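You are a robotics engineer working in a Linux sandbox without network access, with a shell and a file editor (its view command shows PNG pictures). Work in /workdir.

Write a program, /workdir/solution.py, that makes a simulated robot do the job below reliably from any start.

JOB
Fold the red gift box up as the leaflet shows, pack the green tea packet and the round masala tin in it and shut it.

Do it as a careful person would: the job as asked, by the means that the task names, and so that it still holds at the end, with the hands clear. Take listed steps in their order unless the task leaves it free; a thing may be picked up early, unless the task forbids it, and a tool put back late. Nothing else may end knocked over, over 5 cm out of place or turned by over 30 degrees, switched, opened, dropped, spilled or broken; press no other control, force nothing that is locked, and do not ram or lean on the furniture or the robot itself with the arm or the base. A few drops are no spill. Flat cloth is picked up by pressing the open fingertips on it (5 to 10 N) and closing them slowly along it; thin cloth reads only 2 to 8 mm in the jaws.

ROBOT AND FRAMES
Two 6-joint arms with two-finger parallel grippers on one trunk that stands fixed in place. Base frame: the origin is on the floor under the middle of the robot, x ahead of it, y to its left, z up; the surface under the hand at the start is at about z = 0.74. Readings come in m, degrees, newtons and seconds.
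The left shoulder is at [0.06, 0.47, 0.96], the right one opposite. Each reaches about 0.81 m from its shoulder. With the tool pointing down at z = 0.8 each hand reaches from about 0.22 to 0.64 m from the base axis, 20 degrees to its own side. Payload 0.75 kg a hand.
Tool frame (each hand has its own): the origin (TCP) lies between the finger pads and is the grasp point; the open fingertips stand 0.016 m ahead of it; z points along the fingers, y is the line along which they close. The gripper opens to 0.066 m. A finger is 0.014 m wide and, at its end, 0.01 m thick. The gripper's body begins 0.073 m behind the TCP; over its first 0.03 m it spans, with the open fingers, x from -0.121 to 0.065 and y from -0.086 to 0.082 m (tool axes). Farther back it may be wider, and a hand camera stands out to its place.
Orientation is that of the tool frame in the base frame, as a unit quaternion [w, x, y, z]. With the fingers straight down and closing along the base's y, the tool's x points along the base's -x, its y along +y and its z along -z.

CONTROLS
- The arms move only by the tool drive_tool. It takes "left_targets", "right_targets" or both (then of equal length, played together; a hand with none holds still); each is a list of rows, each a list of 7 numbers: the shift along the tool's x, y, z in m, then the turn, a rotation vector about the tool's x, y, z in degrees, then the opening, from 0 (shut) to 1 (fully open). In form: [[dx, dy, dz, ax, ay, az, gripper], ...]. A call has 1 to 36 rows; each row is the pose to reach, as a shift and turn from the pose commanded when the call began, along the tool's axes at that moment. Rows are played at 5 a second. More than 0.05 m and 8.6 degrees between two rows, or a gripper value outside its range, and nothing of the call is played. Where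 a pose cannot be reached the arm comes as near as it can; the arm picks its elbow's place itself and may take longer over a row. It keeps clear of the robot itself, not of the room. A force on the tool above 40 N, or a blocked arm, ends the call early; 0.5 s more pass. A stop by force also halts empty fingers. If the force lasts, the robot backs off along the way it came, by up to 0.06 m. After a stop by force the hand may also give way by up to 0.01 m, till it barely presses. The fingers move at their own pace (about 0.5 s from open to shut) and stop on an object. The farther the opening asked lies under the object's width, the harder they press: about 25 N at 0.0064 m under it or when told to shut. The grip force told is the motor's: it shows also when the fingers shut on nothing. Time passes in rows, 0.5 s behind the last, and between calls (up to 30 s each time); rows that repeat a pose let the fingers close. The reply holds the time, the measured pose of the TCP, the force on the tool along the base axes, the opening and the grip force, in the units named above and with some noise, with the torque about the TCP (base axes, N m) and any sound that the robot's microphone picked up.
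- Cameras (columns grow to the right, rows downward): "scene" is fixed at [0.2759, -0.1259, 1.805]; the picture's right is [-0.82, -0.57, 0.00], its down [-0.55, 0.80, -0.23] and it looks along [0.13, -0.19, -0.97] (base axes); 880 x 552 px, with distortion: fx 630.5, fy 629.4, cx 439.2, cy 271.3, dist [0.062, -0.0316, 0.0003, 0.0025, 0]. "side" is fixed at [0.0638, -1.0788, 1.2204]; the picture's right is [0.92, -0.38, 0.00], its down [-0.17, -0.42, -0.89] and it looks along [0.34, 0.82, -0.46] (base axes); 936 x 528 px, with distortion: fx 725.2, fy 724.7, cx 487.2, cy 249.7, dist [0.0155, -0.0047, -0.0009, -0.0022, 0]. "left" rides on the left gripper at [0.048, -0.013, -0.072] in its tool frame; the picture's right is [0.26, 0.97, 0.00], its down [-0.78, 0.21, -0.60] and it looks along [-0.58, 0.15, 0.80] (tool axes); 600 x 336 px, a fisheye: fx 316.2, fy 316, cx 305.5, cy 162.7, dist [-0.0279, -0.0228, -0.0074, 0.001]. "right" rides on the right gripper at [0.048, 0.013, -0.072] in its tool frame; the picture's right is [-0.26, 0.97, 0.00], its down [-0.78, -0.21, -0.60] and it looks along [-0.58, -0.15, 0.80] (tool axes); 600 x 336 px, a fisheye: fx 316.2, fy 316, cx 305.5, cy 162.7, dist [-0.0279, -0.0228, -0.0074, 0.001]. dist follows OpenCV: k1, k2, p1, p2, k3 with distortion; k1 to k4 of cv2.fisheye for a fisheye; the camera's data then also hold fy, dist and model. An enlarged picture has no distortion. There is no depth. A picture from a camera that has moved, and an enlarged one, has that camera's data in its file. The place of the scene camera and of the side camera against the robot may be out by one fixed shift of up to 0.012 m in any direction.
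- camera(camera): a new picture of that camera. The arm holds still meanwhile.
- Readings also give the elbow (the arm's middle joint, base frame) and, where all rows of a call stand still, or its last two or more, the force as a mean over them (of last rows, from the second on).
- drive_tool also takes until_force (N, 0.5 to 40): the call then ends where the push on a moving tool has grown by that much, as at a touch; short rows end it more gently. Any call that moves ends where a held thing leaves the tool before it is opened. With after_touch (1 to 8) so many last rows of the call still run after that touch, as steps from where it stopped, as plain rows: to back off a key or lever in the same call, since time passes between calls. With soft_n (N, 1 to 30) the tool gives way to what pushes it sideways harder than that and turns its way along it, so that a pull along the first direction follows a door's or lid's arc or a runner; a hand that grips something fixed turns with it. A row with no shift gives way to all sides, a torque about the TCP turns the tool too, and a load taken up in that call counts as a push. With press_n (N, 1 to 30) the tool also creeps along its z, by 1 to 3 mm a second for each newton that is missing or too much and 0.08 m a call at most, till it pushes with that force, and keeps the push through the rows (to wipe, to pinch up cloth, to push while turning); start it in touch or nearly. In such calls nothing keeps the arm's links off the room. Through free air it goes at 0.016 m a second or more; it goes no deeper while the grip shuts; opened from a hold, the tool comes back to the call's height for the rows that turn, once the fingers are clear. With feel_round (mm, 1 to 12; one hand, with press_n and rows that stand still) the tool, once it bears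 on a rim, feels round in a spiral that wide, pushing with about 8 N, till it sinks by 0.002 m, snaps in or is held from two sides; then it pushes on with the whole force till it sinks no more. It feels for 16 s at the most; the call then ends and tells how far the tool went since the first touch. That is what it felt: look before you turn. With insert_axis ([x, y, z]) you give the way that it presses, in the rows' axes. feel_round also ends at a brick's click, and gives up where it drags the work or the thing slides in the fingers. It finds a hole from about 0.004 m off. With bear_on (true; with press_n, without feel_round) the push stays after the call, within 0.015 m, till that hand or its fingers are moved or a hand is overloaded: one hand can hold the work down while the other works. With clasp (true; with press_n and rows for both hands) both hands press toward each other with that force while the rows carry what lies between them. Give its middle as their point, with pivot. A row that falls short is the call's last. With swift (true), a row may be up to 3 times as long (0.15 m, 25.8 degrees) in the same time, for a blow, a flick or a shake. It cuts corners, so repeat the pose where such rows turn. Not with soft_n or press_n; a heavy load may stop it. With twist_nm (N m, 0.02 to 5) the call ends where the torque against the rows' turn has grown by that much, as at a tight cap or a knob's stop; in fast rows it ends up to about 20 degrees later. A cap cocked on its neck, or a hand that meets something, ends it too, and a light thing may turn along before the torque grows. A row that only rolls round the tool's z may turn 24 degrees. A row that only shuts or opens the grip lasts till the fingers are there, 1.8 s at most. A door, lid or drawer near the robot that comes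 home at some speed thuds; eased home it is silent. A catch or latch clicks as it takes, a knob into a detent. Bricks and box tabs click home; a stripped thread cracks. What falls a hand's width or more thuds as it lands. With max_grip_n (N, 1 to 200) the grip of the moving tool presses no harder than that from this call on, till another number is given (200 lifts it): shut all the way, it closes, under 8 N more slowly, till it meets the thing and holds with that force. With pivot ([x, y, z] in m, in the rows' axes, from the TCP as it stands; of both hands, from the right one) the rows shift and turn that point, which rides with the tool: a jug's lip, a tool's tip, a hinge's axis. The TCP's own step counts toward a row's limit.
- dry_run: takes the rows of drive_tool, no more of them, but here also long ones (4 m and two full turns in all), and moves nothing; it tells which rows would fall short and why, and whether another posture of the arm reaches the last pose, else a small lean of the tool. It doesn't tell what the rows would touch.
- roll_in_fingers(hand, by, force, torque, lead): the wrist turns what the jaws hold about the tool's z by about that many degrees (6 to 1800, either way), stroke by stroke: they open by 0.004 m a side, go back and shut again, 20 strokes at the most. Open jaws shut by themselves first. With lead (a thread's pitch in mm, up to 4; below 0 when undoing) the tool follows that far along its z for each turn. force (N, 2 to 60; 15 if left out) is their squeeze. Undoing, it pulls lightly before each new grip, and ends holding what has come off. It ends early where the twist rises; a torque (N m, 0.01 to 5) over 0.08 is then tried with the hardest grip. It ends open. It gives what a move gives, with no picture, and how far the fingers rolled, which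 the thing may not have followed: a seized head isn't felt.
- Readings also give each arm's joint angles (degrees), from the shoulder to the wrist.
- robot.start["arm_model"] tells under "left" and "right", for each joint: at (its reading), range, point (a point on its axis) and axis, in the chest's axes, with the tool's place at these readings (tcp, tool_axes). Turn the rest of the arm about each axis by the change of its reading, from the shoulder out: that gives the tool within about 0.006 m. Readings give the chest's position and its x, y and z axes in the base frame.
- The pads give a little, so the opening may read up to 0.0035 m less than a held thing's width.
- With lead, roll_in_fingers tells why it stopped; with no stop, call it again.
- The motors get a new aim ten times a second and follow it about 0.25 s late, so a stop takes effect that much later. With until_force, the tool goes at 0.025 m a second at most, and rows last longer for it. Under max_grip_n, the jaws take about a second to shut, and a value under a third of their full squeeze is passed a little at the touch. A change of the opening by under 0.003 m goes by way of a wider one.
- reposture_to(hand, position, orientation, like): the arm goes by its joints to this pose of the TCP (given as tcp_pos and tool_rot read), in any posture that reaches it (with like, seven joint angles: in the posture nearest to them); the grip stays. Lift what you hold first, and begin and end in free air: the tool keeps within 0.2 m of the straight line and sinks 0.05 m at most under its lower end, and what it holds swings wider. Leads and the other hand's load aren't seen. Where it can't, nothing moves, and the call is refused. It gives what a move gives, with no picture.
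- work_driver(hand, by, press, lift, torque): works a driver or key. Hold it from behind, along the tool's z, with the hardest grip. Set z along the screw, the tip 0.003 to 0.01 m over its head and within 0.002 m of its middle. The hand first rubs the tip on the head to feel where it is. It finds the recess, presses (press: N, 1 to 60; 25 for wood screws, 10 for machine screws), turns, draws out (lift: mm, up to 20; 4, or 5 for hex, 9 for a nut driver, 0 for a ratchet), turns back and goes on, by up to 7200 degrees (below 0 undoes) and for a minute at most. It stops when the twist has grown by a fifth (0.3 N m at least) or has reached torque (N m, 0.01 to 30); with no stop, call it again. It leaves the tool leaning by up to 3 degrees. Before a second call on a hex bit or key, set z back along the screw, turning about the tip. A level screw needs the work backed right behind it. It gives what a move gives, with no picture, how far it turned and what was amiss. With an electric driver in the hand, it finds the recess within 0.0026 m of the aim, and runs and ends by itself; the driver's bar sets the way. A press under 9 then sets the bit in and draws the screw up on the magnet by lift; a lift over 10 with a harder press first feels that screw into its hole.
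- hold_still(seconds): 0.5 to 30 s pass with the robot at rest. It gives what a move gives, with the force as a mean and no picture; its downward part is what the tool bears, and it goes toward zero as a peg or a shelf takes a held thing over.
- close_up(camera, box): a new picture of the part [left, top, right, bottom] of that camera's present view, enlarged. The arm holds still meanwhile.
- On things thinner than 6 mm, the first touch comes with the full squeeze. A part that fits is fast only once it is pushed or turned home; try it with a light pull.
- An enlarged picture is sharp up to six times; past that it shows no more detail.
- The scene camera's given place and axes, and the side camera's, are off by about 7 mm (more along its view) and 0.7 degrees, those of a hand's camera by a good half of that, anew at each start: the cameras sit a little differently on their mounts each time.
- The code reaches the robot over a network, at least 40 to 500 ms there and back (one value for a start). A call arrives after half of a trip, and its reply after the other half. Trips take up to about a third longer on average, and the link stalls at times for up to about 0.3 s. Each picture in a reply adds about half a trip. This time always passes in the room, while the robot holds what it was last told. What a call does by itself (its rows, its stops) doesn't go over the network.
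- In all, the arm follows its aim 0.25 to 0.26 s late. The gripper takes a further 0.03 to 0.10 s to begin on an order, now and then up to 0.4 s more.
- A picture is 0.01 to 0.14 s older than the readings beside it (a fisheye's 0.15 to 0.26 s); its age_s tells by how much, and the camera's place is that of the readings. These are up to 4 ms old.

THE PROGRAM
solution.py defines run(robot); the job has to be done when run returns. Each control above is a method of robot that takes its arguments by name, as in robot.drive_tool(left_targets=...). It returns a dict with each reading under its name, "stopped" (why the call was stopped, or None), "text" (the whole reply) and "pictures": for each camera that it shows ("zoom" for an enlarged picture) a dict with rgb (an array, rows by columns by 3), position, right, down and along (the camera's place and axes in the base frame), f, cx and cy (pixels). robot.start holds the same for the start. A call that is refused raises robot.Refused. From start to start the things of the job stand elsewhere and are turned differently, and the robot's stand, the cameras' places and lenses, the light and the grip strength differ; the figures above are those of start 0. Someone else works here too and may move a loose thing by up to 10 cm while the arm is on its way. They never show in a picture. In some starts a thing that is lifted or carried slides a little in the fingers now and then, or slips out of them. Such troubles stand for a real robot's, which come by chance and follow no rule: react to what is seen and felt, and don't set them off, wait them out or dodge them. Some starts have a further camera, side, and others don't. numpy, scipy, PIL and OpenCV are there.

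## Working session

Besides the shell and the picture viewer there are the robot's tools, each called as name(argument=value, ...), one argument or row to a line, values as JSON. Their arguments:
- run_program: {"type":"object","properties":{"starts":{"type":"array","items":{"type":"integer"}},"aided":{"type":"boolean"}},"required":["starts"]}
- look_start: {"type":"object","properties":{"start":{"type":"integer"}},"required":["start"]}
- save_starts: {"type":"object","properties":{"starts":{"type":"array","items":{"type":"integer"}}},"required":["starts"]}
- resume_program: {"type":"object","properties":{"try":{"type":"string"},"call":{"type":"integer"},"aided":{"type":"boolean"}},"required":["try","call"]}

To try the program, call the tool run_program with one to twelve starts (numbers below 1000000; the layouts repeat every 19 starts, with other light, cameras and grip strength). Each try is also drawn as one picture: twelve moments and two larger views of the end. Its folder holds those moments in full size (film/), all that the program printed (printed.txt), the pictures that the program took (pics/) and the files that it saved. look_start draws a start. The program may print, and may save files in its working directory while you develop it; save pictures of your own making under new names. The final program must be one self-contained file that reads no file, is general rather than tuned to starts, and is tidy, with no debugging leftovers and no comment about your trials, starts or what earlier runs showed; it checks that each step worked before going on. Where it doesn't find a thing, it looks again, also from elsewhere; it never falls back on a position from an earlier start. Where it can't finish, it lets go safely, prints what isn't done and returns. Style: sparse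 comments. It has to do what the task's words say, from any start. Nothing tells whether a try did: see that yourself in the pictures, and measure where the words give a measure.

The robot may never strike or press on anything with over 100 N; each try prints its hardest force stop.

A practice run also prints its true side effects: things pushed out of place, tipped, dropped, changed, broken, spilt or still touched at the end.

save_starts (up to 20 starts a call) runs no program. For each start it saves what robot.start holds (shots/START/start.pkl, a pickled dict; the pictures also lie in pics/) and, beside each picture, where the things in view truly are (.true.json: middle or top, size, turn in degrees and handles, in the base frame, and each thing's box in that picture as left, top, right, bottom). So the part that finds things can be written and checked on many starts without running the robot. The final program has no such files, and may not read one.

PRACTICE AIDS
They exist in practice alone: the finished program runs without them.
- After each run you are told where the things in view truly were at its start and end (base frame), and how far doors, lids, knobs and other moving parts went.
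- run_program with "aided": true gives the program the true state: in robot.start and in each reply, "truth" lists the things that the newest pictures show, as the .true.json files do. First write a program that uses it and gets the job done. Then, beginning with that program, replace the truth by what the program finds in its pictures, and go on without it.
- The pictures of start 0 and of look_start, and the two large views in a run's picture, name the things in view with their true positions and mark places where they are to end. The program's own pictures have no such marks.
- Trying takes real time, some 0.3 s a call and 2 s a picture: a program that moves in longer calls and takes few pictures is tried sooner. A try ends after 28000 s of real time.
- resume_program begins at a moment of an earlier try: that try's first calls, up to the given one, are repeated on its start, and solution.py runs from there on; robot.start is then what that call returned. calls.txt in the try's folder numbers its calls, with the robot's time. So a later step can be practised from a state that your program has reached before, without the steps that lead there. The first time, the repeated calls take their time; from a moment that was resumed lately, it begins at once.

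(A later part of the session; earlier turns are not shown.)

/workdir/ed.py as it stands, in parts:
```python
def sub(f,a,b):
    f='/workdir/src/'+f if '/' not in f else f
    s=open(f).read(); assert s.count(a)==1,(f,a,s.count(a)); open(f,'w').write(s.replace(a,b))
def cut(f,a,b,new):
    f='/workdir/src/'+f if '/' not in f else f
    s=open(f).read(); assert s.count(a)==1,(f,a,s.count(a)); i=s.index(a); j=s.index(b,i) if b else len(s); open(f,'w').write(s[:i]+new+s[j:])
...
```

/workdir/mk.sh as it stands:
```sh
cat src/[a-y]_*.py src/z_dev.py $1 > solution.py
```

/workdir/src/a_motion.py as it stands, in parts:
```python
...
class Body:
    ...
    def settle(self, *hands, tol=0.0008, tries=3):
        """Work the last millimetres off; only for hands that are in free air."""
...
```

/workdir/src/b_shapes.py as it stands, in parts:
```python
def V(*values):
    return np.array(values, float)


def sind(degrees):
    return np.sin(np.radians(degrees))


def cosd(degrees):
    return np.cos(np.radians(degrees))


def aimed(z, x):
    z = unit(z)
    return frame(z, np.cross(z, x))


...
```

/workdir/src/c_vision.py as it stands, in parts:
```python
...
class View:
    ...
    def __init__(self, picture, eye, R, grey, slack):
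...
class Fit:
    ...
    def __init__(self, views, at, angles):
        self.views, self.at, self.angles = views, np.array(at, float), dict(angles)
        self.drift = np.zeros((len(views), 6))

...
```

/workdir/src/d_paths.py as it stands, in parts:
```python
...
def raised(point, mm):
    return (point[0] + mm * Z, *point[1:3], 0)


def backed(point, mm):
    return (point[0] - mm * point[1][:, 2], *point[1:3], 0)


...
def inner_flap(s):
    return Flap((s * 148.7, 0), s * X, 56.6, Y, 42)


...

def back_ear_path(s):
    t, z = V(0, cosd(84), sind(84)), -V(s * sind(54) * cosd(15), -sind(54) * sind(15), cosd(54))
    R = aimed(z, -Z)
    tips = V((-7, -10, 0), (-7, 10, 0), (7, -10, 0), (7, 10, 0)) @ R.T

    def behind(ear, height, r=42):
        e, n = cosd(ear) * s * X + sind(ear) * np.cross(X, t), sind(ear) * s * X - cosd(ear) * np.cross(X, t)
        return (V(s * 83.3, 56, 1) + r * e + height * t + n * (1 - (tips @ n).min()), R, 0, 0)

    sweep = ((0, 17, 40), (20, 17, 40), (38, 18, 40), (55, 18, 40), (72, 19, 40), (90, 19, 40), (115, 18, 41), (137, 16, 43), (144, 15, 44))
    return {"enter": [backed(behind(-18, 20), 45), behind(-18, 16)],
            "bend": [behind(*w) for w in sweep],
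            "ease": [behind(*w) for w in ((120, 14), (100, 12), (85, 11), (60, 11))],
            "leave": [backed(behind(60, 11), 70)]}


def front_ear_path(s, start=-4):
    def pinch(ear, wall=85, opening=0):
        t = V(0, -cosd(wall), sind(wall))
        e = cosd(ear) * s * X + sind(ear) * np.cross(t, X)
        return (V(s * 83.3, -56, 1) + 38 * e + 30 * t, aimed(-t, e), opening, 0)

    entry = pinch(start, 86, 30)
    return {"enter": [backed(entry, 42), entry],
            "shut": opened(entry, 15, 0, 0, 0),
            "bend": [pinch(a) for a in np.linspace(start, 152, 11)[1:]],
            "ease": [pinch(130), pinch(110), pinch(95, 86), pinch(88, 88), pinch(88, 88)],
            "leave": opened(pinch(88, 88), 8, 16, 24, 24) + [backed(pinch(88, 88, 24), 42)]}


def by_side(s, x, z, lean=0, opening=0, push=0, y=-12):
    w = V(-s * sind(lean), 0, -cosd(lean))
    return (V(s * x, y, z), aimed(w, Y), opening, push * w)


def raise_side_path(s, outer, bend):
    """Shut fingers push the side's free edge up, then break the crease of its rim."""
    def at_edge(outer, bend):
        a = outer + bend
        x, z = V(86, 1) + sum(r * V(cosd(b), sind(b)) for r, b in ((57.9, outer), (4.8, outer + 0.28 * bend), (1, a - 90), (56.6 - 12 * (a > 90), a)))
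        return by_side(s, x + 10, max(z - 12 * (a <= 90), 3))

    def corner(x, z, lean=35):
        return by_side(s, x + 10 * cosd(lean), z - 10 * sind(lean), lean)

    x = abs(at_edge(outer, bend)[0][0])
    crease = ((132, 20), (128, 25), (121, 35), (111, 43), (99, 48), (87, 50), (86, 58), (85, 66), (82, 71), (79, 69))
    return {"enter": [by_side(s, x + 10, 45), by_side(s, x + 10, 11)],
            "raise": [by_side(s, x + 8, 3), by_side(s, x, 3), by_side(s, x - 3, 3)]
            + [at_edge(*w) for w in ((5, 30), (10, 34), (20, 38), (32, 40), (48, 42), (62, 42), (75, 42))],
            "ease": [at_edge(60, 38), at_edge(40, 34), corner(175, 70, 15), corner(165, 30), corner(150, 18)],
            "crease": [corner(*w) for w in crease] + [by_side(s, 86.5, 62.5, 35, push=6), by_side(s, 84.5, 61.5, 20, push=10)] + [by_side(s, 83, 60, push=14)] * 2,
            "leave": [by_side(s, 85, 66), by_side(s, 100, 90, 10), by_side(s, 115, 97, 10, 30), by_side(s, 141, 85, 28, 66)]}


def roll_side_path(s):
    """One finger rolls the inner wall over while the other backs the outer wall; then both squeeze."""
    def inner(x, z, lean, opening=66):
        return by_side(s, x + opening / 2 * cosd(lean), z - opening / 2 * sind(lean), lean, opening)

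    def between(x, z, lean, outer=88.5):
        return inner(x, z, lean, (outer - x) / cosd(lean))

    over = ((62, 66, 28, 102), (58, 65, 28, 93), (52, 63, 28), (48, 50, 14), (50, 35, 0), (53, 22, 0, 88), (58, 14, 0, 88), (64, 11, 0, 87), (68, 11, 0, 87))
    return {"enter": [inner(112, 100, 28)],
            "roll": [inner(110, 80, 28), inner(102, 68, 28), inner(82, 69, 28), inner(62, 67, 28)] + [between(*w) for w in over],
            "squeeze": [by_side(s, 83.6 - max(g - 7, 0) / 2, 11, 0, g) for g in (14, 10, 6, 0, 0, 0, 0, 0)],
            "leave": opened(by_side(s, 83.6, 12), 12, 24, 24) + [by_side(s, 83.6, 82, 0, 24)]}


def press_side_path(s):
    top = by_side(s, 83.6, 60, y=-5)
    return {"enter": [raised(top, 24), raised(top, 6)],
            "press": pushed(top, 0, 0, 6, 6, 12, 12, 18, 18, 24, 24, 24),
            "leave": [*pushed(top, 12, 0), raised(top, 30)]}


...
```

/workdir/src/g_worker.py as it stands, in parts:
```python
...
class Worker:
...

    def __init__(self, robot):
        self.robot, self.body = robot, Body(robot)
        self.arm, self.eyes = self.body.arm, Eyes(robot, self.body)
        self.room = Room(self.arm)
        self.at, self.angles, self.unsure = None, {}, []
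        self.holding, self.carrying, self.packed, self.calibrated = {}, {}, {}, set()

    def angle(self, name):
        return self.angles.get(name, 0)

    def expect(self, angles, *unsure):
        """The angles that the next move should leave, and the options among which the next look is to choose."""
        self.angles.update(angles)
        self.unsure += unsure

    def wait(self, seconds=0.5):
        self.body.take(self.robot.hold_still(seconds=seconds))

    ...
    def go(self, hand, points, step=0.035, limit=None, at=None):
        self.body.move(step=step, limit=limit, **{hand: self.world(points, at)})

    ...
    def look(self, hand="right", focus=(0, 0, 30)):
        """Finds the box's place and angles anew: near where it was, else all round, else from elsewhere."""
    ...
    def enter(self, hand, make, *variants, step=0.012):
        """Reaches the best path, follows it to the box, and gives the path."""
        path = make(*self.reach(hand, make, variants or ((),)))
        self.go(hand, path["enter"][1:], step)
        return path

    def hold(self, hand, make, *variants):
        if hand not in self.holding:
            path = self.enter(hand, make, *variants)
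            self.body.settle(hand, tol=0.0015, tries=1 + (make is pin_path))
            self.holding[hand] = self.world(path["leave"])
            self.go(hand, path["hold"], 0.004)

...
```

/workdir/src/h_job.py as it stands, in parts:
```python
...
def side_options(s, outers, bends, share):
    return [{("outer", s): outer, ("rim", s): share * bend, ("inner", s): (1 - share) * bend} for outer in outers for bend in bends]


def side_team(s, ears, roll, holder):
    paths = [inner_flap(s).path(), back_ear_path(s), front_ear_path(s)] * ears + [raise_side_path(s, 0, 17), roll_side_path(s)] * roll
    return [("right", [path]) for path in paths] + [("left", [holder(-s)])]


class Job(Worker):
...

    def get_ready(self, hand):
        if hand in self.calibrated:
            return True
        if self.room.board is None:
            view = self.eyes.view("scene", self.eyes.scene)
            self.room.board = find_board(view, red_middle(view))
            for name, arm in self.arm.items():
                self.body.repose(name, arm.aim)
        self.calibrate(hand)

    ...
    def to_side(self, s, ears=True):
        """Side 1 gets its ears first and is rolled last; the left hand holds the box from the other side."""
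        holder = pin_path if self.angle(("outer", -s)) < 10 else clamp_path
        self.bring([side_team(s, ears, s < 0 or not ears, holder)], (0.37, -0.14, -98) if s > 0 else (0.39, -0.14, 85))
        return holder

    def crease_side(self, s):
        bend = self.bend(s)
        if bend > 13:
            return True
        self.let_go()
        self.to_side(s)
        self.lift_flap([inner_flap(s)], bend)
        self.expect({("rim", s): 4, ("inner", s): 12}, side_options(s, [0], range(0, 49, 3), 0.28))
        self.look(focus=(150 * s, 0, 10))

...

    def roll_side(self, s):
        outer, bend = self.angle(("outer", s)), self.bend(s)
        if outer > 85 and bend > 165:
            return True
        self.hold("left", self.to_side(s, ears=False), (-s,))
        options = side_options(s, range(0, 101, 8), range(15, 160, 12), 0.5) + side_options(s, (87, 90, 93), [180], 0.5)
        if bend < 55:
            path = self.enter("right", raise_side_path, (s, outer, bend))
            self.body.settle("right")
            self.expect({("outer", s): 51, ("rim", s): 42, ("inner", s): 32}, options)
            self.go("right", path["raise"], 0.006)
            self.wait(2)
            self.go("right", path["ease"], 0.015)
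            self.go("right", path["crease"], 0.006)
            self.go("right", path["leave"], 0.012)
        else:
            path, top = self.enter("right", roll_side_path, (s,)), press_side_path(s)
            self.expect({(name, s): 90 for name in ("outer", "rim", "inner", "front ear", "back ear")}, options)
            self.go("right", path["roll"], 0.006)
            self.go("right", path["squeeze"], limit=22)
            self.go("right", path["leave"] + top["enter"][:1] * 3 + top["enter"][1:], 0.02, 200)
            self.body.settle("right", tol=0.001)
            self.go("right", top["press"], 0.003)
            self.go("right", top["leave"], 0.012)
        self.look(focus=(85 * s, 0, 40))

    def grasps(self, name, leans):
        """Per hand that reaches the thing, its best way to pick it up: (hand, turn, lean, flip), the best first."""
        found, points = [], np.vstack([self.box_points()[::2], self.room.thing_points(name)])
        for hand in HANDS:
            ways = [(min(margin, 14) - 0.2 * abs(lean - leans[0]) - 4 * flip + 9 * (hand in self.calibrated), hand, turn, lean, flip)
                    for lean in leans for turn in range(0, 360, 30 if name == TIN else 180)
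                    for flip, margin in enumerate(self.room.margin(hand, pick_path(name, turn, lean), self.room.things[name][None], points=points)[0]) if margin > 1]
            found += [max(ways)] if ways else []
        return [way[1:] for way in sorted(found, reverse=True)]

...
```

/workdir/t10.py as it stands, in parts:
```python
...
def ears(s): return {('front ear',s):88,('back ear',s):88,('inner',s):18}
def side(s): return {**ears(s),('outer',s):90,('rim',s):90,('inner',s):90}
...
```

```bash
cd /workdir; cat src/e_room.py src/f_eyes.py
```

```text
class NoRoom(Trouble):
    pass


class Room:
    """What stands round the robot: the board, the leaflet behind it, the loose things, and the robot's own trunk."""

    def __init__(self, arms):
        self.arms, self.board, self.things = arms, None, {}

    def thing_points(self, without=None):
        points = [to_world(at, np.insert(np.vstack([rim_points(THINGS[name], 25)[:, :2], THINGS[name][::3]] if name == TEA else THINGS[name][::3]), 2, 17, 1))
                  for name, at in self.things.items() if name != without]
        return np.vstack([V(9, 9, 9), *points])

    def off_board(self, points):
        """By how many mm the farthest of the points lies beyond the board's edge."""
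        return (np.abs(to_local(self.board, points.reshape(-1, 3))[:, :2]) - (420, 210)).max(-1).reshape(points.shape[:-1]).max(-1)

    def open_air(self, points):
        """Distance in mm from the trunk, the shoulders and the leaflet."""
        x, y, z = np.moveaxis(points * 1000, -1, 0)
        gap = np.minimum(np.max([x - 172, np.abs(y) - 655, np.abs(z - 813) - 33], 0), np.maximum(np.hypot(x - 60, np.abs(y) - 470) - 105, np.abs(z - 950) - 130))
        if self.board is not None:
            across = to_local(self.board, points.reshape(-1, 3))[:, 1].reshape(x.shape)
            gap = np.minimum(gap, 222 + 0.5 * (z - 746) - across)
        return np.minimum(gap, 600 - y).min(-1)

    def clearance(self, arm, q, blocks, points):
        """For postures q: the least gap in mm from hand and forearm to the room and to points, and the hand's corners."""
        p, R, joints, _ = arm.links(q)
        hand = p[..., None, :] + corners(blocks) @ np.swapaxes(R, -1, -2) / 1000
        gap = np.minimum(self.open_air(hand), gap_to(blocks, (points - p[..., None, :]) @ R * 1000).min(-1))
        wrist = joints[..., 4, :] - arm.shoulder
        return np.minimum(np.minimum(gap, forearm_gap(joints, points)), 1000 * np.hypot(wrist[..., 0], wrist[..., 1]) - 175), hand

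    def margin(self, hand, path, stations, tall=None, points=None, continuous=False):
        """For each station and each bend of the wrist, how many degrees the path keeps from the arm's limits."""
        arm, keys = self.arms[hand], key_poses(path)
        P, R = to_world(stations, np.array([k[0] for k in keys])), place(stations)[1][..., None, :, :] @ np.array([k[1] for k in keys])
        blocks, low, result = gripper(max(k[2] for k in keys)), [k[0][2] < 7 for k in keys], []
        for flip in (False, True):
            q, room = arm.ik(P, R, flip)
            room = np.degrees(np.minimum(room, np.abs(q[..., 4]) - 0.15).min(-1))
            room[np.ptp(q, axis=-2).max(-1) > 4.4] = -9
            if continuous:
                room[(np.abs(np.diff(q, axis=-3)).max((-1, -2, -3)) > 1)] = -9
            ok = room > 0
            if ok.any():
                gap, outline = self.clearance(arm, q[ok], blocks, self.thing_points() if points is None else points)
                if tall is not None:
                    gap = np.minimum(gap, forearm_gap(arm.links(q[ok])[2], to_world(stations[ok], tall)[:, None]))
                if any(low) and points is None:
                    gap[:, 0] = np.minimum(gap[:, 0], 4 - self.off_board(outline[:, low, :16].reshape(len(gap), -1, 3)))
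                room[ok] = np.minimum(room[ok], (gap.min(-1) - 8) / 1.5)
            result.append(room)
        return np.stack(result, -1)

    def standing(self, stations, angles, overhang):
        """By how many mm the box at these stations keeps clear; its base may jut out over the board's edge by overhang."""
        points = dots(angles)
        outer = points[ConvexHull(points + 0.01 * np.sin(np.arange(points.size)).reshape(-1, 3)).vertices]
        gap = np.minimum(self.open_air(to_world(stations, outer)), overhang - self.off_board(to_world(stations, V((86, 56, 0), (-86, 56, 0), (86, -56, 0), (-86, -56, 0)))))
        ok = gap > 0
        near = cKDTree(points[points[:, 2] < 30, :2]).query(to_local(stations[ok], self.thing_points())[..., :2], distance_upper_bound=60)[0]
        gap[ok] = np.minimum(gap[ok], near.min(-1) - 20)
        return gap

    def route(self, hand, goal, blocks, points):
        """Postures that lead from the arm's aim to goal, clear of points. The wrist flips only between two of them."""
        arm = self.arms[hand]
        ends = [arm.aim, goal]
        nodes = list(ends)
        for q in ends:
            p, R = arm.fk(q)
            outward = unit((arm.shoulder - p) * (1, 1, 0)) + 0.6 * X
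            for shift in (0.05 * Z, 0.12 * Z, 0.22 * Z, -0.1 * R[:, 2], 0.06 * Z + 0.12 * outward, 0.18 * Z + 0.12 * outward):
                nodes += [n for n, room in [arm.ik(p + shift, R, q[4] < 0)] if room > 0.02]
        for x, y, z, tilt in ((0.3, 0.42, 1.0, 0), (0.34, 0.33, 1.1, 40), (0.36, 0.45, 1.05, 40), (0.36, 0.15, 1.12, 45)):
            p = V(x, y * np.sign(arm.shoulder[1]), z)
            R = rot(np.cross(p - arm.shoulder, Z), tilt) @ DOWN
            nodes += [n for n, room in (arm.ik(p, R, flip) for flip in (False, True)) if room > 0.02]

        def gaps(q):
            gap, outline = self.clearance(arm, q, blocks, points)
            return np.minimum(gap, (outline[..., 2].min(-1) - BOARD_Z) * 1000)

        allowed, tips = gaps(np.array(ends)) - 3, arm.fk(np.array(ends))[0]

        def lack(a, b):
            q = np.linspace(a, b, int(length(a, b) / 0.06) + 3)
            if a[4] * b[4] < 0:
                return np.max(45 - gaps(q))
            away = np.linalg.norm(arm.fk(q)[0][:, None] - tips, axis=-1)
            return np.max(np.minimum((allowed + 250 * away).min(1), 22) - gaps(q))

        def length(a, b):
            return np.abs((a - b) * (2, 2, 2, 1, 1, 1)).max()

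        queue, reached = [(0, 0, True, [0])], set()
        while queue:
            cost, worst, checked, trail = heapq.heappop(queue)
            if trail[-1] in reached:
                continue
            if not checked:
                short = max(lack(nodes[trail[-2]], nodes[trail[-1]]), 0)
                heapq.heappush(queue, (cost + 0.7 * short, max(worst, short), True, trail))
            elif trail[-1] == 1:
                if worst > 20:
                    break
                return [nodes[i] for i in trail]
            else:
                reached.add(trail[-1])
                for i in set(range(len(nodes))) - reached:
                    heapq.heappush(queue, (cost + 0.1 + length(nodes[trail[-1]], nodes[i]), worst, False, trail + [i]))
        raise Trouble("the %s hand has no free way" % hand)


def forearm_gap(joints, points):
    a, d = joints[..., 2:3, :], joints[..., 4:5, :] - joints[..., 2:3, :]
    t = np.clip(((points - a) * d).sum(-1) / (d * d).sum(-1), 0, 1)
    return 1000 * np.linalg.norm(points - a - t[..., None] * d, axis=-1).min(-1) - 30


def turn_between(a, b):
    return (b - a + 180) % 360 - 180


def distance(a, b):
    """Between places of the box, in mm, with a degree counted as 2.5 mm."""
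    return np.hypot(1000 * np.linalg.norm((a - b)[..., :2], axis=-1), 2.5 * turn_between(a[..., 2], b[..., 2]))


STATIONS = np.stack(np.meshgrid(np.arange(0.24, 0.6, 0.015), np.arange(-0.5, 0.25, 0.02), np.arange(-180, 180, 7.5)), -1).reshape(-1, 3)


def tall_points(angles):
    points = dots(angles)
    return points[points[:, 2] > 150][::2] if points[:, 2].max() > 160 else None


def team_margin(room, team, stations, angles):
    """A team is a list of (hand, paths); each hand must be able to follow one of its paths."""
    worst, tall = np.full(len(stations), 99.0), tall_points(angles)
    for hand, paths in team:
        ok = worst > 0
        if ok.any():
            worst[ok] = np.minimum(worst[ok], np.max([room.margin(hand, path, stations[ok], tall).max(-1) for path in paths], 0))
    return worst


def find_slide(room, start, goal, angles):
    """A hand, its hold, the bend of its wrist and a row of stations that take the box to goal; or None."""
    t = np.linspace(0, 1, 17)[:, None]
    turn = turn_between(start[2], goal[2])
    along, across = place(room.board)[1].T[:2]
    bends = ((0, 0), (0, -0.02), (0, -0.04), (0, 0.04), (0.07, 0), (-0.07, 0), (0.07, -0.05), (0.07, 0.04), (0, -0.08))
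    ways = np.array([start + np.r_[goal[:2] - start[:2], total] * t + np.minimum(2 * np.sin(np.pi * t), 1) * (a * along + b * across)
                     for total in (turn, turn - 360 * np.sign(turn)) if abs(total) < 250 for a, b in bends])
    clear = room.standing(ways.reshape(-1, 3), angles, 25).reshape(ways.shape[:-1])
    ways, found = ways[(clear > min(clear[0, 0] - 3, 0)).all(-1)], []
    for hand in HANDS if len(ways) else ():
        for k, path in enumerate(handle_paths(angles, to_local(ways[0, 8], room.arms[hand].shoulder)[0])):
            margins = room.margin(hand, path["hold"][-1:], ways, tall_points(angles), continuous=True).min(1)
            if margins.max() > 1.5:
                margins = np.minimum(margins, room.margin(hand, path["enter"][:1], ways[:, [0, -1]]).min(1) + 1.5)
            for way, flip in np.argwhere(margins > 1.5):
                merit = min(margins[way, flip], 12) - 0.3 * k - 2 * flip - 20 * (hand == "left") - 0.03 * distance(ways[way, 1:], ways[way, :-1]).sum()
                found.append((merit, hand, path, flip, ways[way]))
    return max(found, key=lambda f: f[0])[1:] if found else None


def open_stations(room, at, angles, overhang):
    """Without a handle the box can be slid but not turned."""
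    stations = STATIONS if has_handle(angles) else STATIONS[STATIONS[:, 2] == 0] + at * Z
    return stations[room.standing(stations, angles, overhang) > 0]


def good_stations(room, at, angles, teams, near):
    """Stations that suit one of the teams, the best first, as (cost, station, team). Staying put is cheapest."""
    stations = np.vstack([at, open_stations(room, at, angles, -3)])
    cost = 70 + 0.15 * distance(stations, at) + (0 if near is None else 0.8 * distance(stations, V(*near)))
    cost[0] -= 70 if room.standing(at[None], angles, 12)[0] > -15 else -200
    found = []
    for chunk in np.array_split(np.argsort(cost), len(cost) // 400 + 1):
        if len(found) > 30 and cost[chunk[0]] > min(f[0] for f in found):
            break
        margins = np.array([team_margin(room, team, stations[chunk], angles) for team in teams])
        found += [(cost[i] + 14 * max(9 - m.max(), 0), stations[i], np.minimum(m, 9).argmax()) for i, m in zip(chunk, margins.T) if m.max() > 1.5]
    spread = []
    for entry in sorted(found, key=lambda f: f[0]):
        if len(spread) < 14 and all(distance(entry[1], other[1]) > 18 + 3 * len(spread) for other in spread):
            spread.append(entry)
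    return spread


def plan_station(room, at, angles, teams, near=None):
    """A team's index and the next slide toward a good station for it; no slide if the box may stay."""
    goals = good_stations(room, at, angles, teams, near)
    if not goals:
        raise NoRoom("there is no place on the board where the hands reach the box")

    def direct(goals):
        for _, station, team in goals:
            slide = None if distance(station, at) < 1 else find_slide(room, at, station, angles)
            if slide or distance(station, at) < 1:
                return team, slide
        return None

    def by_a_stop():
        stops = open_stations(room, at, angles, 5)
        legs = np.c_[distance(stops, at), distance(stops, goals[0][1])]
        for stop in stops[np.argsort(legs.sum(1) + 0.3 * legs.max(1))[:2000:50]]:
            slide = find_slide(room, at, stop, angles)
            if slide and any(find_slide(room, stop, goal[1], angles) for goal in goals[:2]):
                return goals[0][2], slide
        return None

    best = sum(goal[0] < goals[0][0] + 90 for goal in goals)
    plan = direct(goals[:best]) or by_a_stop() or direct(goals[best:])
    if not plan:
        raise NoRoom("the box can't be slid to a place where the hands reach it")
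    return plan


class Eyes:
    """The cameras, with their places and the arms' joint offsets learned from views of the flat blank."""

    def __init__(self, robot, body):
        self.robot, self.body, self.scene = robot, body, robot.start["pictures"]["scene"]
        self.grey = {name: balance(picture["rgb"]) for name, picture in robot.start["pictures"].items()}
        self.fix = {name: np.zeros(6) for name in (*HANDS, "scene")}
        self.mount, self.sightings, self.places = {}, [], []
        for hand in HANDS:
            (p, R), (eye, C) = body.arm[hand].told, given_pose(robot.start["pictures"][hand])
            self.mount[hand] = (eye - p) @ R, R.T @ C

    def pose(self, camera, q=None, picture=None):
        fix = self.fix[camera]
        if camera == "scene":
            eye, C = given_pose(picture or self.scene)
            return eye + fix[:3], exp(fix[3:]) @ C
        arm, (eye, C) = self.body.arm[camera], self.mount[camera]
        p, R = arm.fk((arm.q if q is None else q) + arm.offset)
        return p + R @ (eye + fix[:3]), R @ exp(fix[3:]) @ C

    def view(self, camera, picture=None, things=()):
        """A view in which the arms and the things, given as sets of points, are left out."""
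        picture = picture or self.robot.camera(camera=camera)["pictures"][camera]
        view = View(picture, *self.pose(camera, picture=picture), self.grey[camera], (1.5, 0.2) if camera == "scene" else (0.7, 0.25))
        parts = list(things)
        for hand, arm in self.body.arm.items():
            p, R, joints, _ = arm.links(arm.q + arm.offset)
            if hand != camera:
                parts += list(p + corners(gripper(arm.width * 1000)).reshape(-1, 8, 3) @ R.T / 1000)
            if camera == "scene":
                ball = 0.035 * np.r_[np.eye(3), -np.eye(3)]
                parts += [np.r_[a + ball, b + ball] for a, b in (joints[1:3], joints[[2, 4]])]
        for part in parts:
            if ((part - view.eye) @ view.R[:, 2]).min() > 0.02:
                view.hide(part)
        view.done_hiding()
        return view

    def zoom(self, points, things=()):
        """The scene camera's view, enlarged to these points."""
        whole = View({**self.scene, "rgb": self.scene["rgb"][:4, :4]}, *self.pose("scene"), self.grey["scene"], None)
        uv, size = whole.pixels(points), V(*self.scene["rgb"].shape[1::-1])
        half = size * np.clip(((np.ptp(uv, axis=0) + 50) / size).max(), 0.2, 1) / 2
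        middle = np.clip((uv.min(0) + uv.max(0)) / 2, half, size - half)
        box = [int(v) for v in (*(middle - half), *(middle + half))]
        return self.view("scene", self.robot.close_up(camera="scene", box=box)["pictures"]["zoom"], things)

    def sight(self, camera, view):
        """Records where the camera stands against the flat blank at its latest place, if that shows well enough."""
        view.slack = (15, 3)
        fit = Fit([view], self.places[-1], {})
        fit.search(48, 9, 8)
        fit.refine({}, (14, 10, 7, 5, 3.5, 2.5, 2, 2), slack=0.001)
        if not fit.holds():
            return False
        origin, B = place(fit.at)
        origin, B = origin + B @ fit.drift[0, :3] / 1000, B @ exp(np.radians(fit.drift[0, 3:]))
        spread = 3 * fit.doubt[3:, 3:] + np.diag(np.repeat((0.3, 0.1) if camera == "scene" else (0.8, 0.2), 3) ** 2)
        q = None if camera == "scene" else self.body.arm[camera].q
        turn = view.R.T @ self.pose(camera, q)[1]
        self.sightings.append((len(self.places) - 1, camera, q, (view.eye - origin) @ B, B.T @ view.R @ turn, np.linalg.inv(np.linalg.cholesky(spread))))
        return True

    def adjust(self):
        """Fits the blank's places, the cameras' places and the joint offsets to all sightings."""
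        arms, places = self.body.arm, np.array(self.places)
        prior = np.r_[np.tile(np.r_[np.radians([1, 1.5, 1.5, 2.5, 2.5, 2.5]), [0.003] * 3, np.radians([0.3] * 3)], 2), [0.009] * 3, np.radians([0.5] * 3)]

        def apply(x):
            for k, hand in enumerate(HANDS):
                arms[hand].offset, self.fix[hand] = (x[:30] * prior)[12 * k:12 * k + 12].reshape(2, 6)
            self.fix["scene"] = x[24:30] * prior[24:]
            return places + x[30:].reshape(-1, 3) * (0.01, 0.01, 1)

        def residuals(x):
            origin, B = place(apply(x))
            rows = [x[:30], 0.01 * x[30:]]
            for k, camera, q, eye, C, weight in self.sightings:
                p, R = self.pose(camera, q)
                r = weight @ np.r_[(p - R @ C.T @ eye - origin[k]) @ B[k] * 1000, np.degrees(log(B[k].T @ R @ C.T))]
                rows.append(r / (1 + r @ r / 40) ** 0.25)
            return np.concatenate(rows)

        before = {hand: arm.offset for hand, arm in arms.items()}
        start = np.r_[np.concatenate([np.r_[arms[h].offset, self.fix[h]] for h in HANDS] + [self.fix["scene"]]) / prior, 0 * places.ravel()]
        self.places = list(apply(least_squares(residuals, start, ftol=1e-4).x))
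        for hand, arm in arms.items():
            arm.aim = arm.aim + arm.offset - before[hand]
```

```bash
cd /workdir; cat ed.py | head -30; cat > p5.py <<'EOF'
from ed import *
cut(D,'def back_ear_path(s):','def front_ear_path','''def back_ear_path(s):
    """Shut fingers sweep the ear inward, leaning so that the hand keeps off both the lid and the side."""
    t = V(0, cosd(84), sind(84))

    def behind(ear, tilt, bearing, height, r=42):
        R = aimed(-V(s * sind(tilt) * cosd(bearing), -sind(tilt) * sind(bearing), cosd(tilt)), -Z)
        tips = V((-7, -10, 0), (-7, 10, 0), (7, -10, 0), (7, 10, 0)) @ R.T
        e, n = cosd(ear) * s * X + sind(ear) * np.cross(X, t), sind(ear) * s * X - cosd(ear) * np.cross(X, t)
        return (V(s * 83.3, 56, 1) + r * e + height * t + n * (1 - (tips @ n).min()), R, 0, 0)

    sweep = ((0, 55, 6, 17, 40), (20, 54, 8, 17, 40), (38, 52, 10, 18, 40), (55, 48, 12, 18, 40), (72, 43, 15, 19, 40),
             (90, 42, 19, 19, 40), (115, 45, 22, 18, 41), (137, 49, 22, 16, 43), (144, 50, 22, 15, 44))
    ease = [behind(*w) for w in ((120, 45, 22, 14), (100, 41, 20, 12), (85, 40, 17, 11), (60, 42, 10, 11))]
    return {"enter": [backed(behind(-18, 55, 5, 20), 45), behind(-18, 55, 5, 16)],
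            "bend": [behind(*w) for w in sweep],
            "ease": ease,
            "leave": [backed(ease[-1], 85)]}


''')
cut(D,'def raise_side_path','def roll_side_path','''def by_corner(s, x, z, lean=35, inward=0, down=0):
    """The inner corner of the shut fingertips is at x, z."""
    return (*by_side(s, x + 10 * cosd(lean), z - 10 * sind(lean), lean)[:3], V(-s * inward, 0, -down))


def side_edge(outer, bend):
    return V(86, 1) + sum(r * V(cosd(a), sind(a)) for r, a in ((57.9, outer), (4.8, outer + 0.2 * bend), (56.6, outer + bend)))


def raise_side_path(s, outer=0, bend=22):
    """Shut fingers push the side's free edge up."""
    def under(outer, bend, off=1):
        a, (x, z) = max(outer + bend, 65), side_edge(outer, bend)
        depth = min(14, (z - 11) / sind(a))
        return by_corner(s, x - depth * cosd(a) + off, z - depth * sind(a), 25)

    arc = [under(outer + 3, bend + 8)] + [under(a, bend + 12) for a in np.linspace(outer, 70, 7)[1:]]
    return {"enter": [raised(under(outer, bend, 18), 50), under(outer, bend, 12)],
            "raise": [under(outer, bend)] + arc,
            "leave": [under(55, bend + 6), by_corner(s, 195, 90, 25)]}


def break_rim_path(s, outer=42, bend=25):
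    """Shut fingers push the outer wall upright and bend its rim over the ears."""
    x = max(side_edge(outer, bend)[0] + 8, 150)
    up = ((132, 20), (128, 25), (121, 35), (111, 43), (99, 48), (87, 50), (87, 60), (85, 67), (82, 71))
    over = ((80, 69, 35, 4, 3), (78, 67, 35, 5, 6), (76, 64, 28, 5, 9), (75, 65, 20, 4, 12), (73, 60, 0, 0, 16), (73, 60, 0, 0, 16))
    return {"enter": [by_corner(s, x + 12, 65), by_corner(s, x, 16)],
            "bend": [by_corner(s, *w) for w in up + over],
            "leave": [by_side(s, 85, 66), by_side(s, 100, 90, 10), by_side(s, 115, 97, 10, 30), by_side(s, 141, 100, 28, 66)]}


''')
sub(D,'56.6, Y, 42)','56.6, Y, 38)')
sub(H,'[raise_side_path(s, 0, 17), roll_side_path(s)] * roll','[raise_side_path(s), break_rim_path(s), roll_side_path(s)] * roll')
sub(H,'if bend > 13:','if bend > 17:')
sub(H,'self.expect({("rim", s): 4, ("inner", s): 12}, side_options(s, [0], range(0, 49, 3), 0.28))','self.expect({("rim", s): 2, ("inner", s): 20}, side_options(s, [0], range(0, 49, 3), 0.1))')
cut(H,'    def roll_side(self, s):','    def grasps','''    def raise_side(self, s):
        bend = self.bend(s)
        path = self.enter("right", raise_side_path, (s, self.angle(("outer", s)), bend))
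        self.body.settle("right")
        self.expect({("outer", s): 42}, side_options(s, range(0, 71, 6), bend + V(-6, 0, 6, 12, 20, 30), 0.1))
        self.go("right", path["raise"], 0.008)
        self.wait(2)
        self.go("right", path["leave"], 0.015)

    def break_rim(self, s):
        path = self.enter("right", break_rim_path, (s, self.angle(("outer", s)), self.bend(s)))
        self.body.settle("right")
        self.expect({("outer", s): 51, ("rim", s): 42, ("inner", s): 32}, side_options(s, range(24, 91, 7), range(20, 160, 10), 0.55))
        self.go("right", path["bend"], 0.006)
        self.wait(2)
        self.go("right", path["leave"], 0.012)

    def roll_over(self, s):
        path, top = self.enter("right", roll_side_path, (s,)), press_side_path(s)
        options = side_options(s, range(36, 101, 8), range(40, 170, 12), 0.4) + side_options(s, (87, 90, 93), [180], 0.5)
        self.expect({(name, s): 90 for name in ("outer", "rim", "inner", "front ear", "back ear")}, options)
        self.go("right", path["roll"], 0.006)
        self.go("right", path["squeeze"], limit=22)
        self.go("right", path["leave"] + top["enter"][:1] * 3 + top["enter"][1:], 0.02, 200)
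        self.body.settle("right", tol=0.001)
        self.go("right", top["press"], 0.003)
        self.go("right", top["leave"], 0.012)

    def roll_side(self, s):
        outer, bend = self.angle(("outer", s)), self.bend(s)
        if outer > 85 and bend > 165:
            return True
        self.hold("left", self.to_side(s, ears=False), (-s,))
        if outer < 22:
            self.raise_side(s)
        elif self.breaks[s] < 1 + (bend < 55):
            self.break_rim(s)
            self.breaks[s] += 1
        else:
            self.roll_over(s)
            self.breaks[s] = 0
        self.look(focus=(85 * s, 0, 40))

''')
sub(H,'''    def get_ready(self, hand):''','''    def __init__(self, robot):
        super().__init__(robot)
        self.breaks = {1: 0, -1: 0}

    def get_ready(self, hand):''')
EOF
python3 p5.py; sh mk.sh e60.py; cat e60.py; cat runs/078_start10/log.txt | grep -v glance | cut -c1-200 | tail -50; ls runs/078_start10/state*
```

```text
def sub(f,a,b):
    f='/workdir/src/'+f if '/' not in f else f
    s=open(f).read(); assert s.count(a)==1,(f,a,s.count(a)); open(f,'w').write(s.replace(a,b))
def cut(f,a,b,new):
    f='/workdir/src/'+f if '/' not in f else f
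    s=open(f).read(); assert s.count(a)==1,(f,a,s.count(a)); i=s.index(a); j=s.index(b,i) if b else len(s); open(f,'w').write(s[:i]+new+s[j:])
A,B,C,D,E,F,G,H,Z='a_motion.py b_shapes.py c_vision.py d_paths.py e_room.py f_eyes.py g_worker.py h_job.py z_dev.py'.split()
def run(robot):
    try:
        d=warm(robot); d.work(1)
    except Halt: note('HALT')
    except Exception: note(traceback.format_exc())
    note('END',DEV.robot.n,'t%.0f'%DEV.robot.clock,DEV.robot.told())
STEP 5 crease_side 1 call 327 t541
   thing 328 tea 120 0 score 0.70 err [-0.8 -1.7  0.4]
   thing 328 mas 120 0 score 0.65 err [ 0. -2.  0.]
  slide 328 right [ 28. -62.  38.] 0 [  0.293  -0.154 -85.209] [   0.375   -0.14  -105.   ]
   look 346 t575 477/504 e -0.0 -0.3 0.2  | f80 b82 fe+-4 be+4 fe--4
  slid off by [ 0.1  2.2 -0.1]
   look 367 t609 440/472 e 0.3 -0.3 -0.1 r++7 i+-6  | f80 b82 fe+-4 be+4 i+26 fe--4
STEP 5 crease_side 1 call 367 t609
STEP 6 fold_ear back 1 call 367 t609
  TROUBLE 392 the right hand has no free way ['fold_ear', 'look', 'look', 'travel', 'route']
   look 402 t672 462/509 e -0.8 -0.6 0.0 o+-3 r++9  | f80 b81 fe+-4 be+82 i+20 fe--4
STEP 6 fold_ear back 1 call 402 t672
STEP 7 fold_ear front 1 call 402 t672
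   look 431 t724 342/370 e -0.1 -0.2 0.1 fe+-86 r++7 FIXED | f85 b81 fe+89 be+82 i+20 fe--4
STEP 7 fold_ear front 1 call 431 t724
STEP 8 crease_side -1 call 431 t724
   thing 435 tea 120 0 score 0.70 err [-0.7 -1.6  0.4]
   thing 435 mas 120 0 score 0.64 err [ 0.2 -1.9  0. ]
  slide 435 right [ 28. -59.  38.] 0 [   0.374   -0.139 -106.158] [   0.39   -0.14 -277.5 ]
   look 449 t759 401/426 e -0.0 1.3 -0.5  | f84 b80 fe+89 be+82 i+20 fe--4
  slid off by [ 0.1 -1.9 -0.3]
   look 472 t794 437/468 e 0.2 0.4 0.1 r-+8 i--7  | f84 b80 fe+89 be+82 i+20 fe--4 i-27
STEP 8 crease_side -1 call 472 t794
STEP 9 fold_ear back -1 call 472 t794
   look 501 t842 329/376 e 0.6 0.4 -0.3 r-+14 i--16  | f84 b79 fe+89 be+82 i+20 fe--4 be-79 i-40
STEP 9 fold_ear back -1 call 501 t842
STEP 10 fold_ear front -1 call 501 t842
   look 520 t884 352/422 e -0.4 -0.4 -0.0  | f85 b79 fe+89 be+82 i+20 fe-88 be-79 i-40
STEP 10 fold_ear front -1 call 520 t884
STEP 11 roll_side -1 call 520 t884
   look 543 t934 436/517 e 0.7 -0.1 0.1 i--20 FIXED | f85 b79 fe+89 be+82 i+20 fe-88 be-79 i-39
STEP 11 roll_side -1 call 543 t934
   look 562 t980 312/371 e -0.2 0.6 0.1 be-+14 FIXED | f85 b79 fe+89 be+82 i+20 fe-88 be-76 i-39
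STEP 11 roll_side -1 call 562 t980
   look 585 t1034 435/491 e 0.2 0.6 0.0 i--19 FIXED | f85 b79 fe+89 be+82 i+20 fe-88 be-76 i-38
STEP 11 roll_side -1 call 585 t1034
   look 604 t1078 309/363 e -0.5 0.1 0.0 be-+15 FIXED | f84 b79 fe+89 be+82 i+20 fe-88 be-75 i-38
STEP 11 roll_side -1 call 604 t1078
   look 628 t1132 273/444 e 1.9 0.3 0.2 o+-4 o-+12 FIXED | f82 b79 fe+89 be+82 o+4 i+20 fe-88 be-75 o--13 i-38
STEP 11 roll_side -1 call 628 t1132
   look 652 t1188 381/442 e 2.0 0.7 0.3 o-+5  | f82 b79 fe+89 be+82 i+20 fe-87 be-75 o--5 i-38
STEP 11 roll_side -1 call 652 t1188
   look 673 t1241 394/459 e 0.7 0.8 0.3 i--20 FIXED | f82 b79 fe+89 be+82 i+20 fe-87 be-74 i-37
STEP 11 roll_side -1 call 673 t1241
   look 696 t1295 394/453 e -0.1 -0.0 -0.4 fe-+5  | f80 b79 fe+89 be+82 i+20 fe-81 be-74 i-25
STEP 11 roll_side -1 call 696 t1295
   look 716 t1347 399/460 e 0.4 0.6 0.4 r-+14 i--13  | f80 b76 fe+88 be+82 i+20 fe-81 be-75 o-8 r--2 i-25
STEP 11 roll_side -1 call 716 t1347
   look 736 t1399 417/464 e 0.9 0.1 0.0 r-+18 i--17  | f78 b74 fe+88 be+82 i+21 fe-88 be-81 o-48 i-36
END 741 t1419 f78 b74 fe+88 be+82 i+21 fe-88 be-79 o-48 i-36
runs/078_start10/state0006.pkl
runs/078_start10/state0035.pkl
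runs/078_start10/state0109.pkl
runs/078_start10/state0132.pkl
runs/078_start10/state0157.pkl
runs/078_start10/state0177.pkl
runs/078_start10/state0195.pkl
runs/078_start10/state0214.pkl
runs/078_start10/state0249.pkl
runs/078_start10/state0307.pkl
runs/078_start10/state0327.pkl
runs/078_start10/state0367.pkl
runs/078_start10/state0402.pkl
runs/078_start10/state0431.pkl
runs/078_start10/state0472.pkl
runs/078_start10/state0501.pkl
runs/078_start10/state0520.pkl
runs/078_start10/state0543.pkl
runs/078_start10/state0562.pkl
runs/078_start10/state0585.pkl
runs/078_start10/state0604.pkl
runs/078_start10/state0628.pkl
runs/078_start10/state0652.pkl
runs/078_start10/state0673.pkl
runs/078_start10/state0696.pkl
runs/078_start10/state0716.pkl
```

```bash
cd /workdir; (export OMP_NUM_THREADS=1; UPTO=crease_side python3 mock.py -v 0 1 2 3 4 5 6 7 8 9 > mockA.txt 2>&1 &  UPTO=crease_side python3 mock.py -v 10 11 12 13 14 15 16 17 18 > mockB.txt 2>&1 & ) ; sleep 1; cat mock.py | head -90
```

```text
from loc import *
import traceback
_g={}
for _f in sorted(glob.glob('/workdir/src/[a-y]_*.py')): exec(compile(open(_f).read(),_f,'exec'))
class Fake:
    class Refused(Exception): pass
    def __init__(s,n):
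        s.start=load(n); s.r={k:v for k,v in s.start.items() if k!='pictures'}; s.a={h:Arm(s.start,h) for h in HANDS}; s.t=0; s.n=0; s.min={h:0 for h in HANDS}
        s.r.update(text='',stopped=None)
    def put(s,h,p,R,q=None):
        a=s.a[h]; q=a.nearest(p+TIP*R[:,2],R,a.q if q is None else q)[0]; x,y,z,w=Rot.from_matrix(R).as_quat()
        s.r.update({h+'_tcp_pos':p,h+'_tool_rot':[w,x,y,z],h+'_joint angles':np.insert(np.degrees(q*a.sign),2,0)}); a.read(s.r)
    def drive_tool(s,max_grip_n=None,**k):
        for key,rows in k.items():
            h=key.split('_')[0]; p0,R0=s.a[h].told; p0=p0-TIP*R0[:,2]; last=np.zeros(7); assert 1<=len(rows)<=36
            for r in rows:
                r=np.array(r); assert np.linalg.norm(r[:3]-last[:3])<.0501,('step',r,last)
                assert np.degrees(np.linalg.norm(log(exp(np.radians(last[3:6])).T@exp(np.radians(r[3:6])))))<8.6; last=r
                s.put(h,p0+R0@r[:3],R0@exp(np.radians(r[3:6])))
            s.r[h+'_grip_width']=max(r[6]*OPEN,s.min[h])
        s.t+=len(rows)/5+.8; s.n+=1; return dict(s.r)
    def reposture_to(s,hand,position,orientation,like):
        w,x,y,z=orientation; s.put(hand,np.array(position),Rot.from_quat([x,y,z,w]).as_matrix(),np.radians(like)[JOINTS]*s.a[hand].sign); s.t+=5; s.n+=1; return dict(s.r)
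    def hold_still(s,seconds): s.t+=seconds+.3; s.n+=1; return dict(s.r)
    def camera(s,camera): s.t+=.5; s.n+=1; return {'pictures':s.start['pictures']}
def find_thing(view,name,near,span,height=0): return V(*near),.9
Body.settle=lambda s,*a,**k: setattr(s.robot,'t',s.robot.t+1.5)
class Mock(Job):
    def find_blank(s): return None
    def calibrate(s,hand):
        s.park(partner(hand)); s.park(hand); s.find_blank(); vs=s.viewpoints(hand,15 if hand=='right' else 11); s.out+=' %d views'%len(vs)
        for q in vs: s.travel(hand,q,OPEN)
        s.park(hand); s.calibrated.add(hand)
    def find_thing(s,name):
        if name in s.room.things: s.out+=' RAKED'; s.room.things[name]=s.room.things[name]+(-.06,.035,0)
        else: s.room.things[name]=tat(s.T[name])
    def check_things(s): pass
    def glance(s,h): s.robot.t+=2
    def has(s,h,n): return True
    def look(s,hand='right',focus=(0,0,30)):
        q=s.lookout(hand,focus,0); s.out+=' L' if q is not s.arm[hand].aim else ' NOLOOKOUT'; s.travel(hand,q); s.unsure=[]; s.robot.t+=3; return [None]
    def slide(s,h,path,flip,way): s.out+=' [%s %s]'%(h[0]+str(path['hold'][-1][0][:2].round()),way[-1]); super().slide(h,path,flip,way)
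    def pick(s,name,*g): s.out+=' pick%s'%(g,); super().pick(name,*g)
    def set_down(s,hand,path,at=None): s.out+=' down%s'%(at,); super().set_down(hand,path,at)
    def achieve(s,step,*args,**k):
        if step.__name__==UPTO: raise Trouble('end')
        s.out=''; t0,c0=s.robot.t,time.process_time()
        def logged(*a):
            try: return step(*a)
            except Trouble as e: s.out+='\n     TROUBLE %s %s'%(e,[f.name for f in traceback.extract_tb(e.__traceback__)][1:6]); raise
        try: super().achieve(logged,*args,moves=4+2*(step.__name__ in('clear_place',)))
        finally:
            if VERB or 'TROUBLE' in s.out or 'NOLOOK' in s.out: print('  ',step.__name__,*args,'sim %.0f cpu %.0f'%(s.robot.t-t0,time.process_time()-c0),re.sub(' +',' ',s.out),flush=True)
VERB='-v' in sys.argv
import os; UPTO=os.environ.get('UPTO')
if __name__=='__main__':
  for n in map(int,[a for a in sys.argv[1:] if a!='-v']):
    r=Fake(n); j=Mock(r); j.T={**truth(n%19+19*(n<19)),**truth(n)}; j.at=tat(j.T['red gift box']); j.room.board=tat(j.T['grey work board']); c0=time.process_time()
    j.eyes.view=lambda *a,**k: None
    print('LAYOUT',n,flush=True); j.work(); print('  total sim %.0f calls %d cpu %.0f'%(r.t,r.n,time.process_time()-c0),flush=True)
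```

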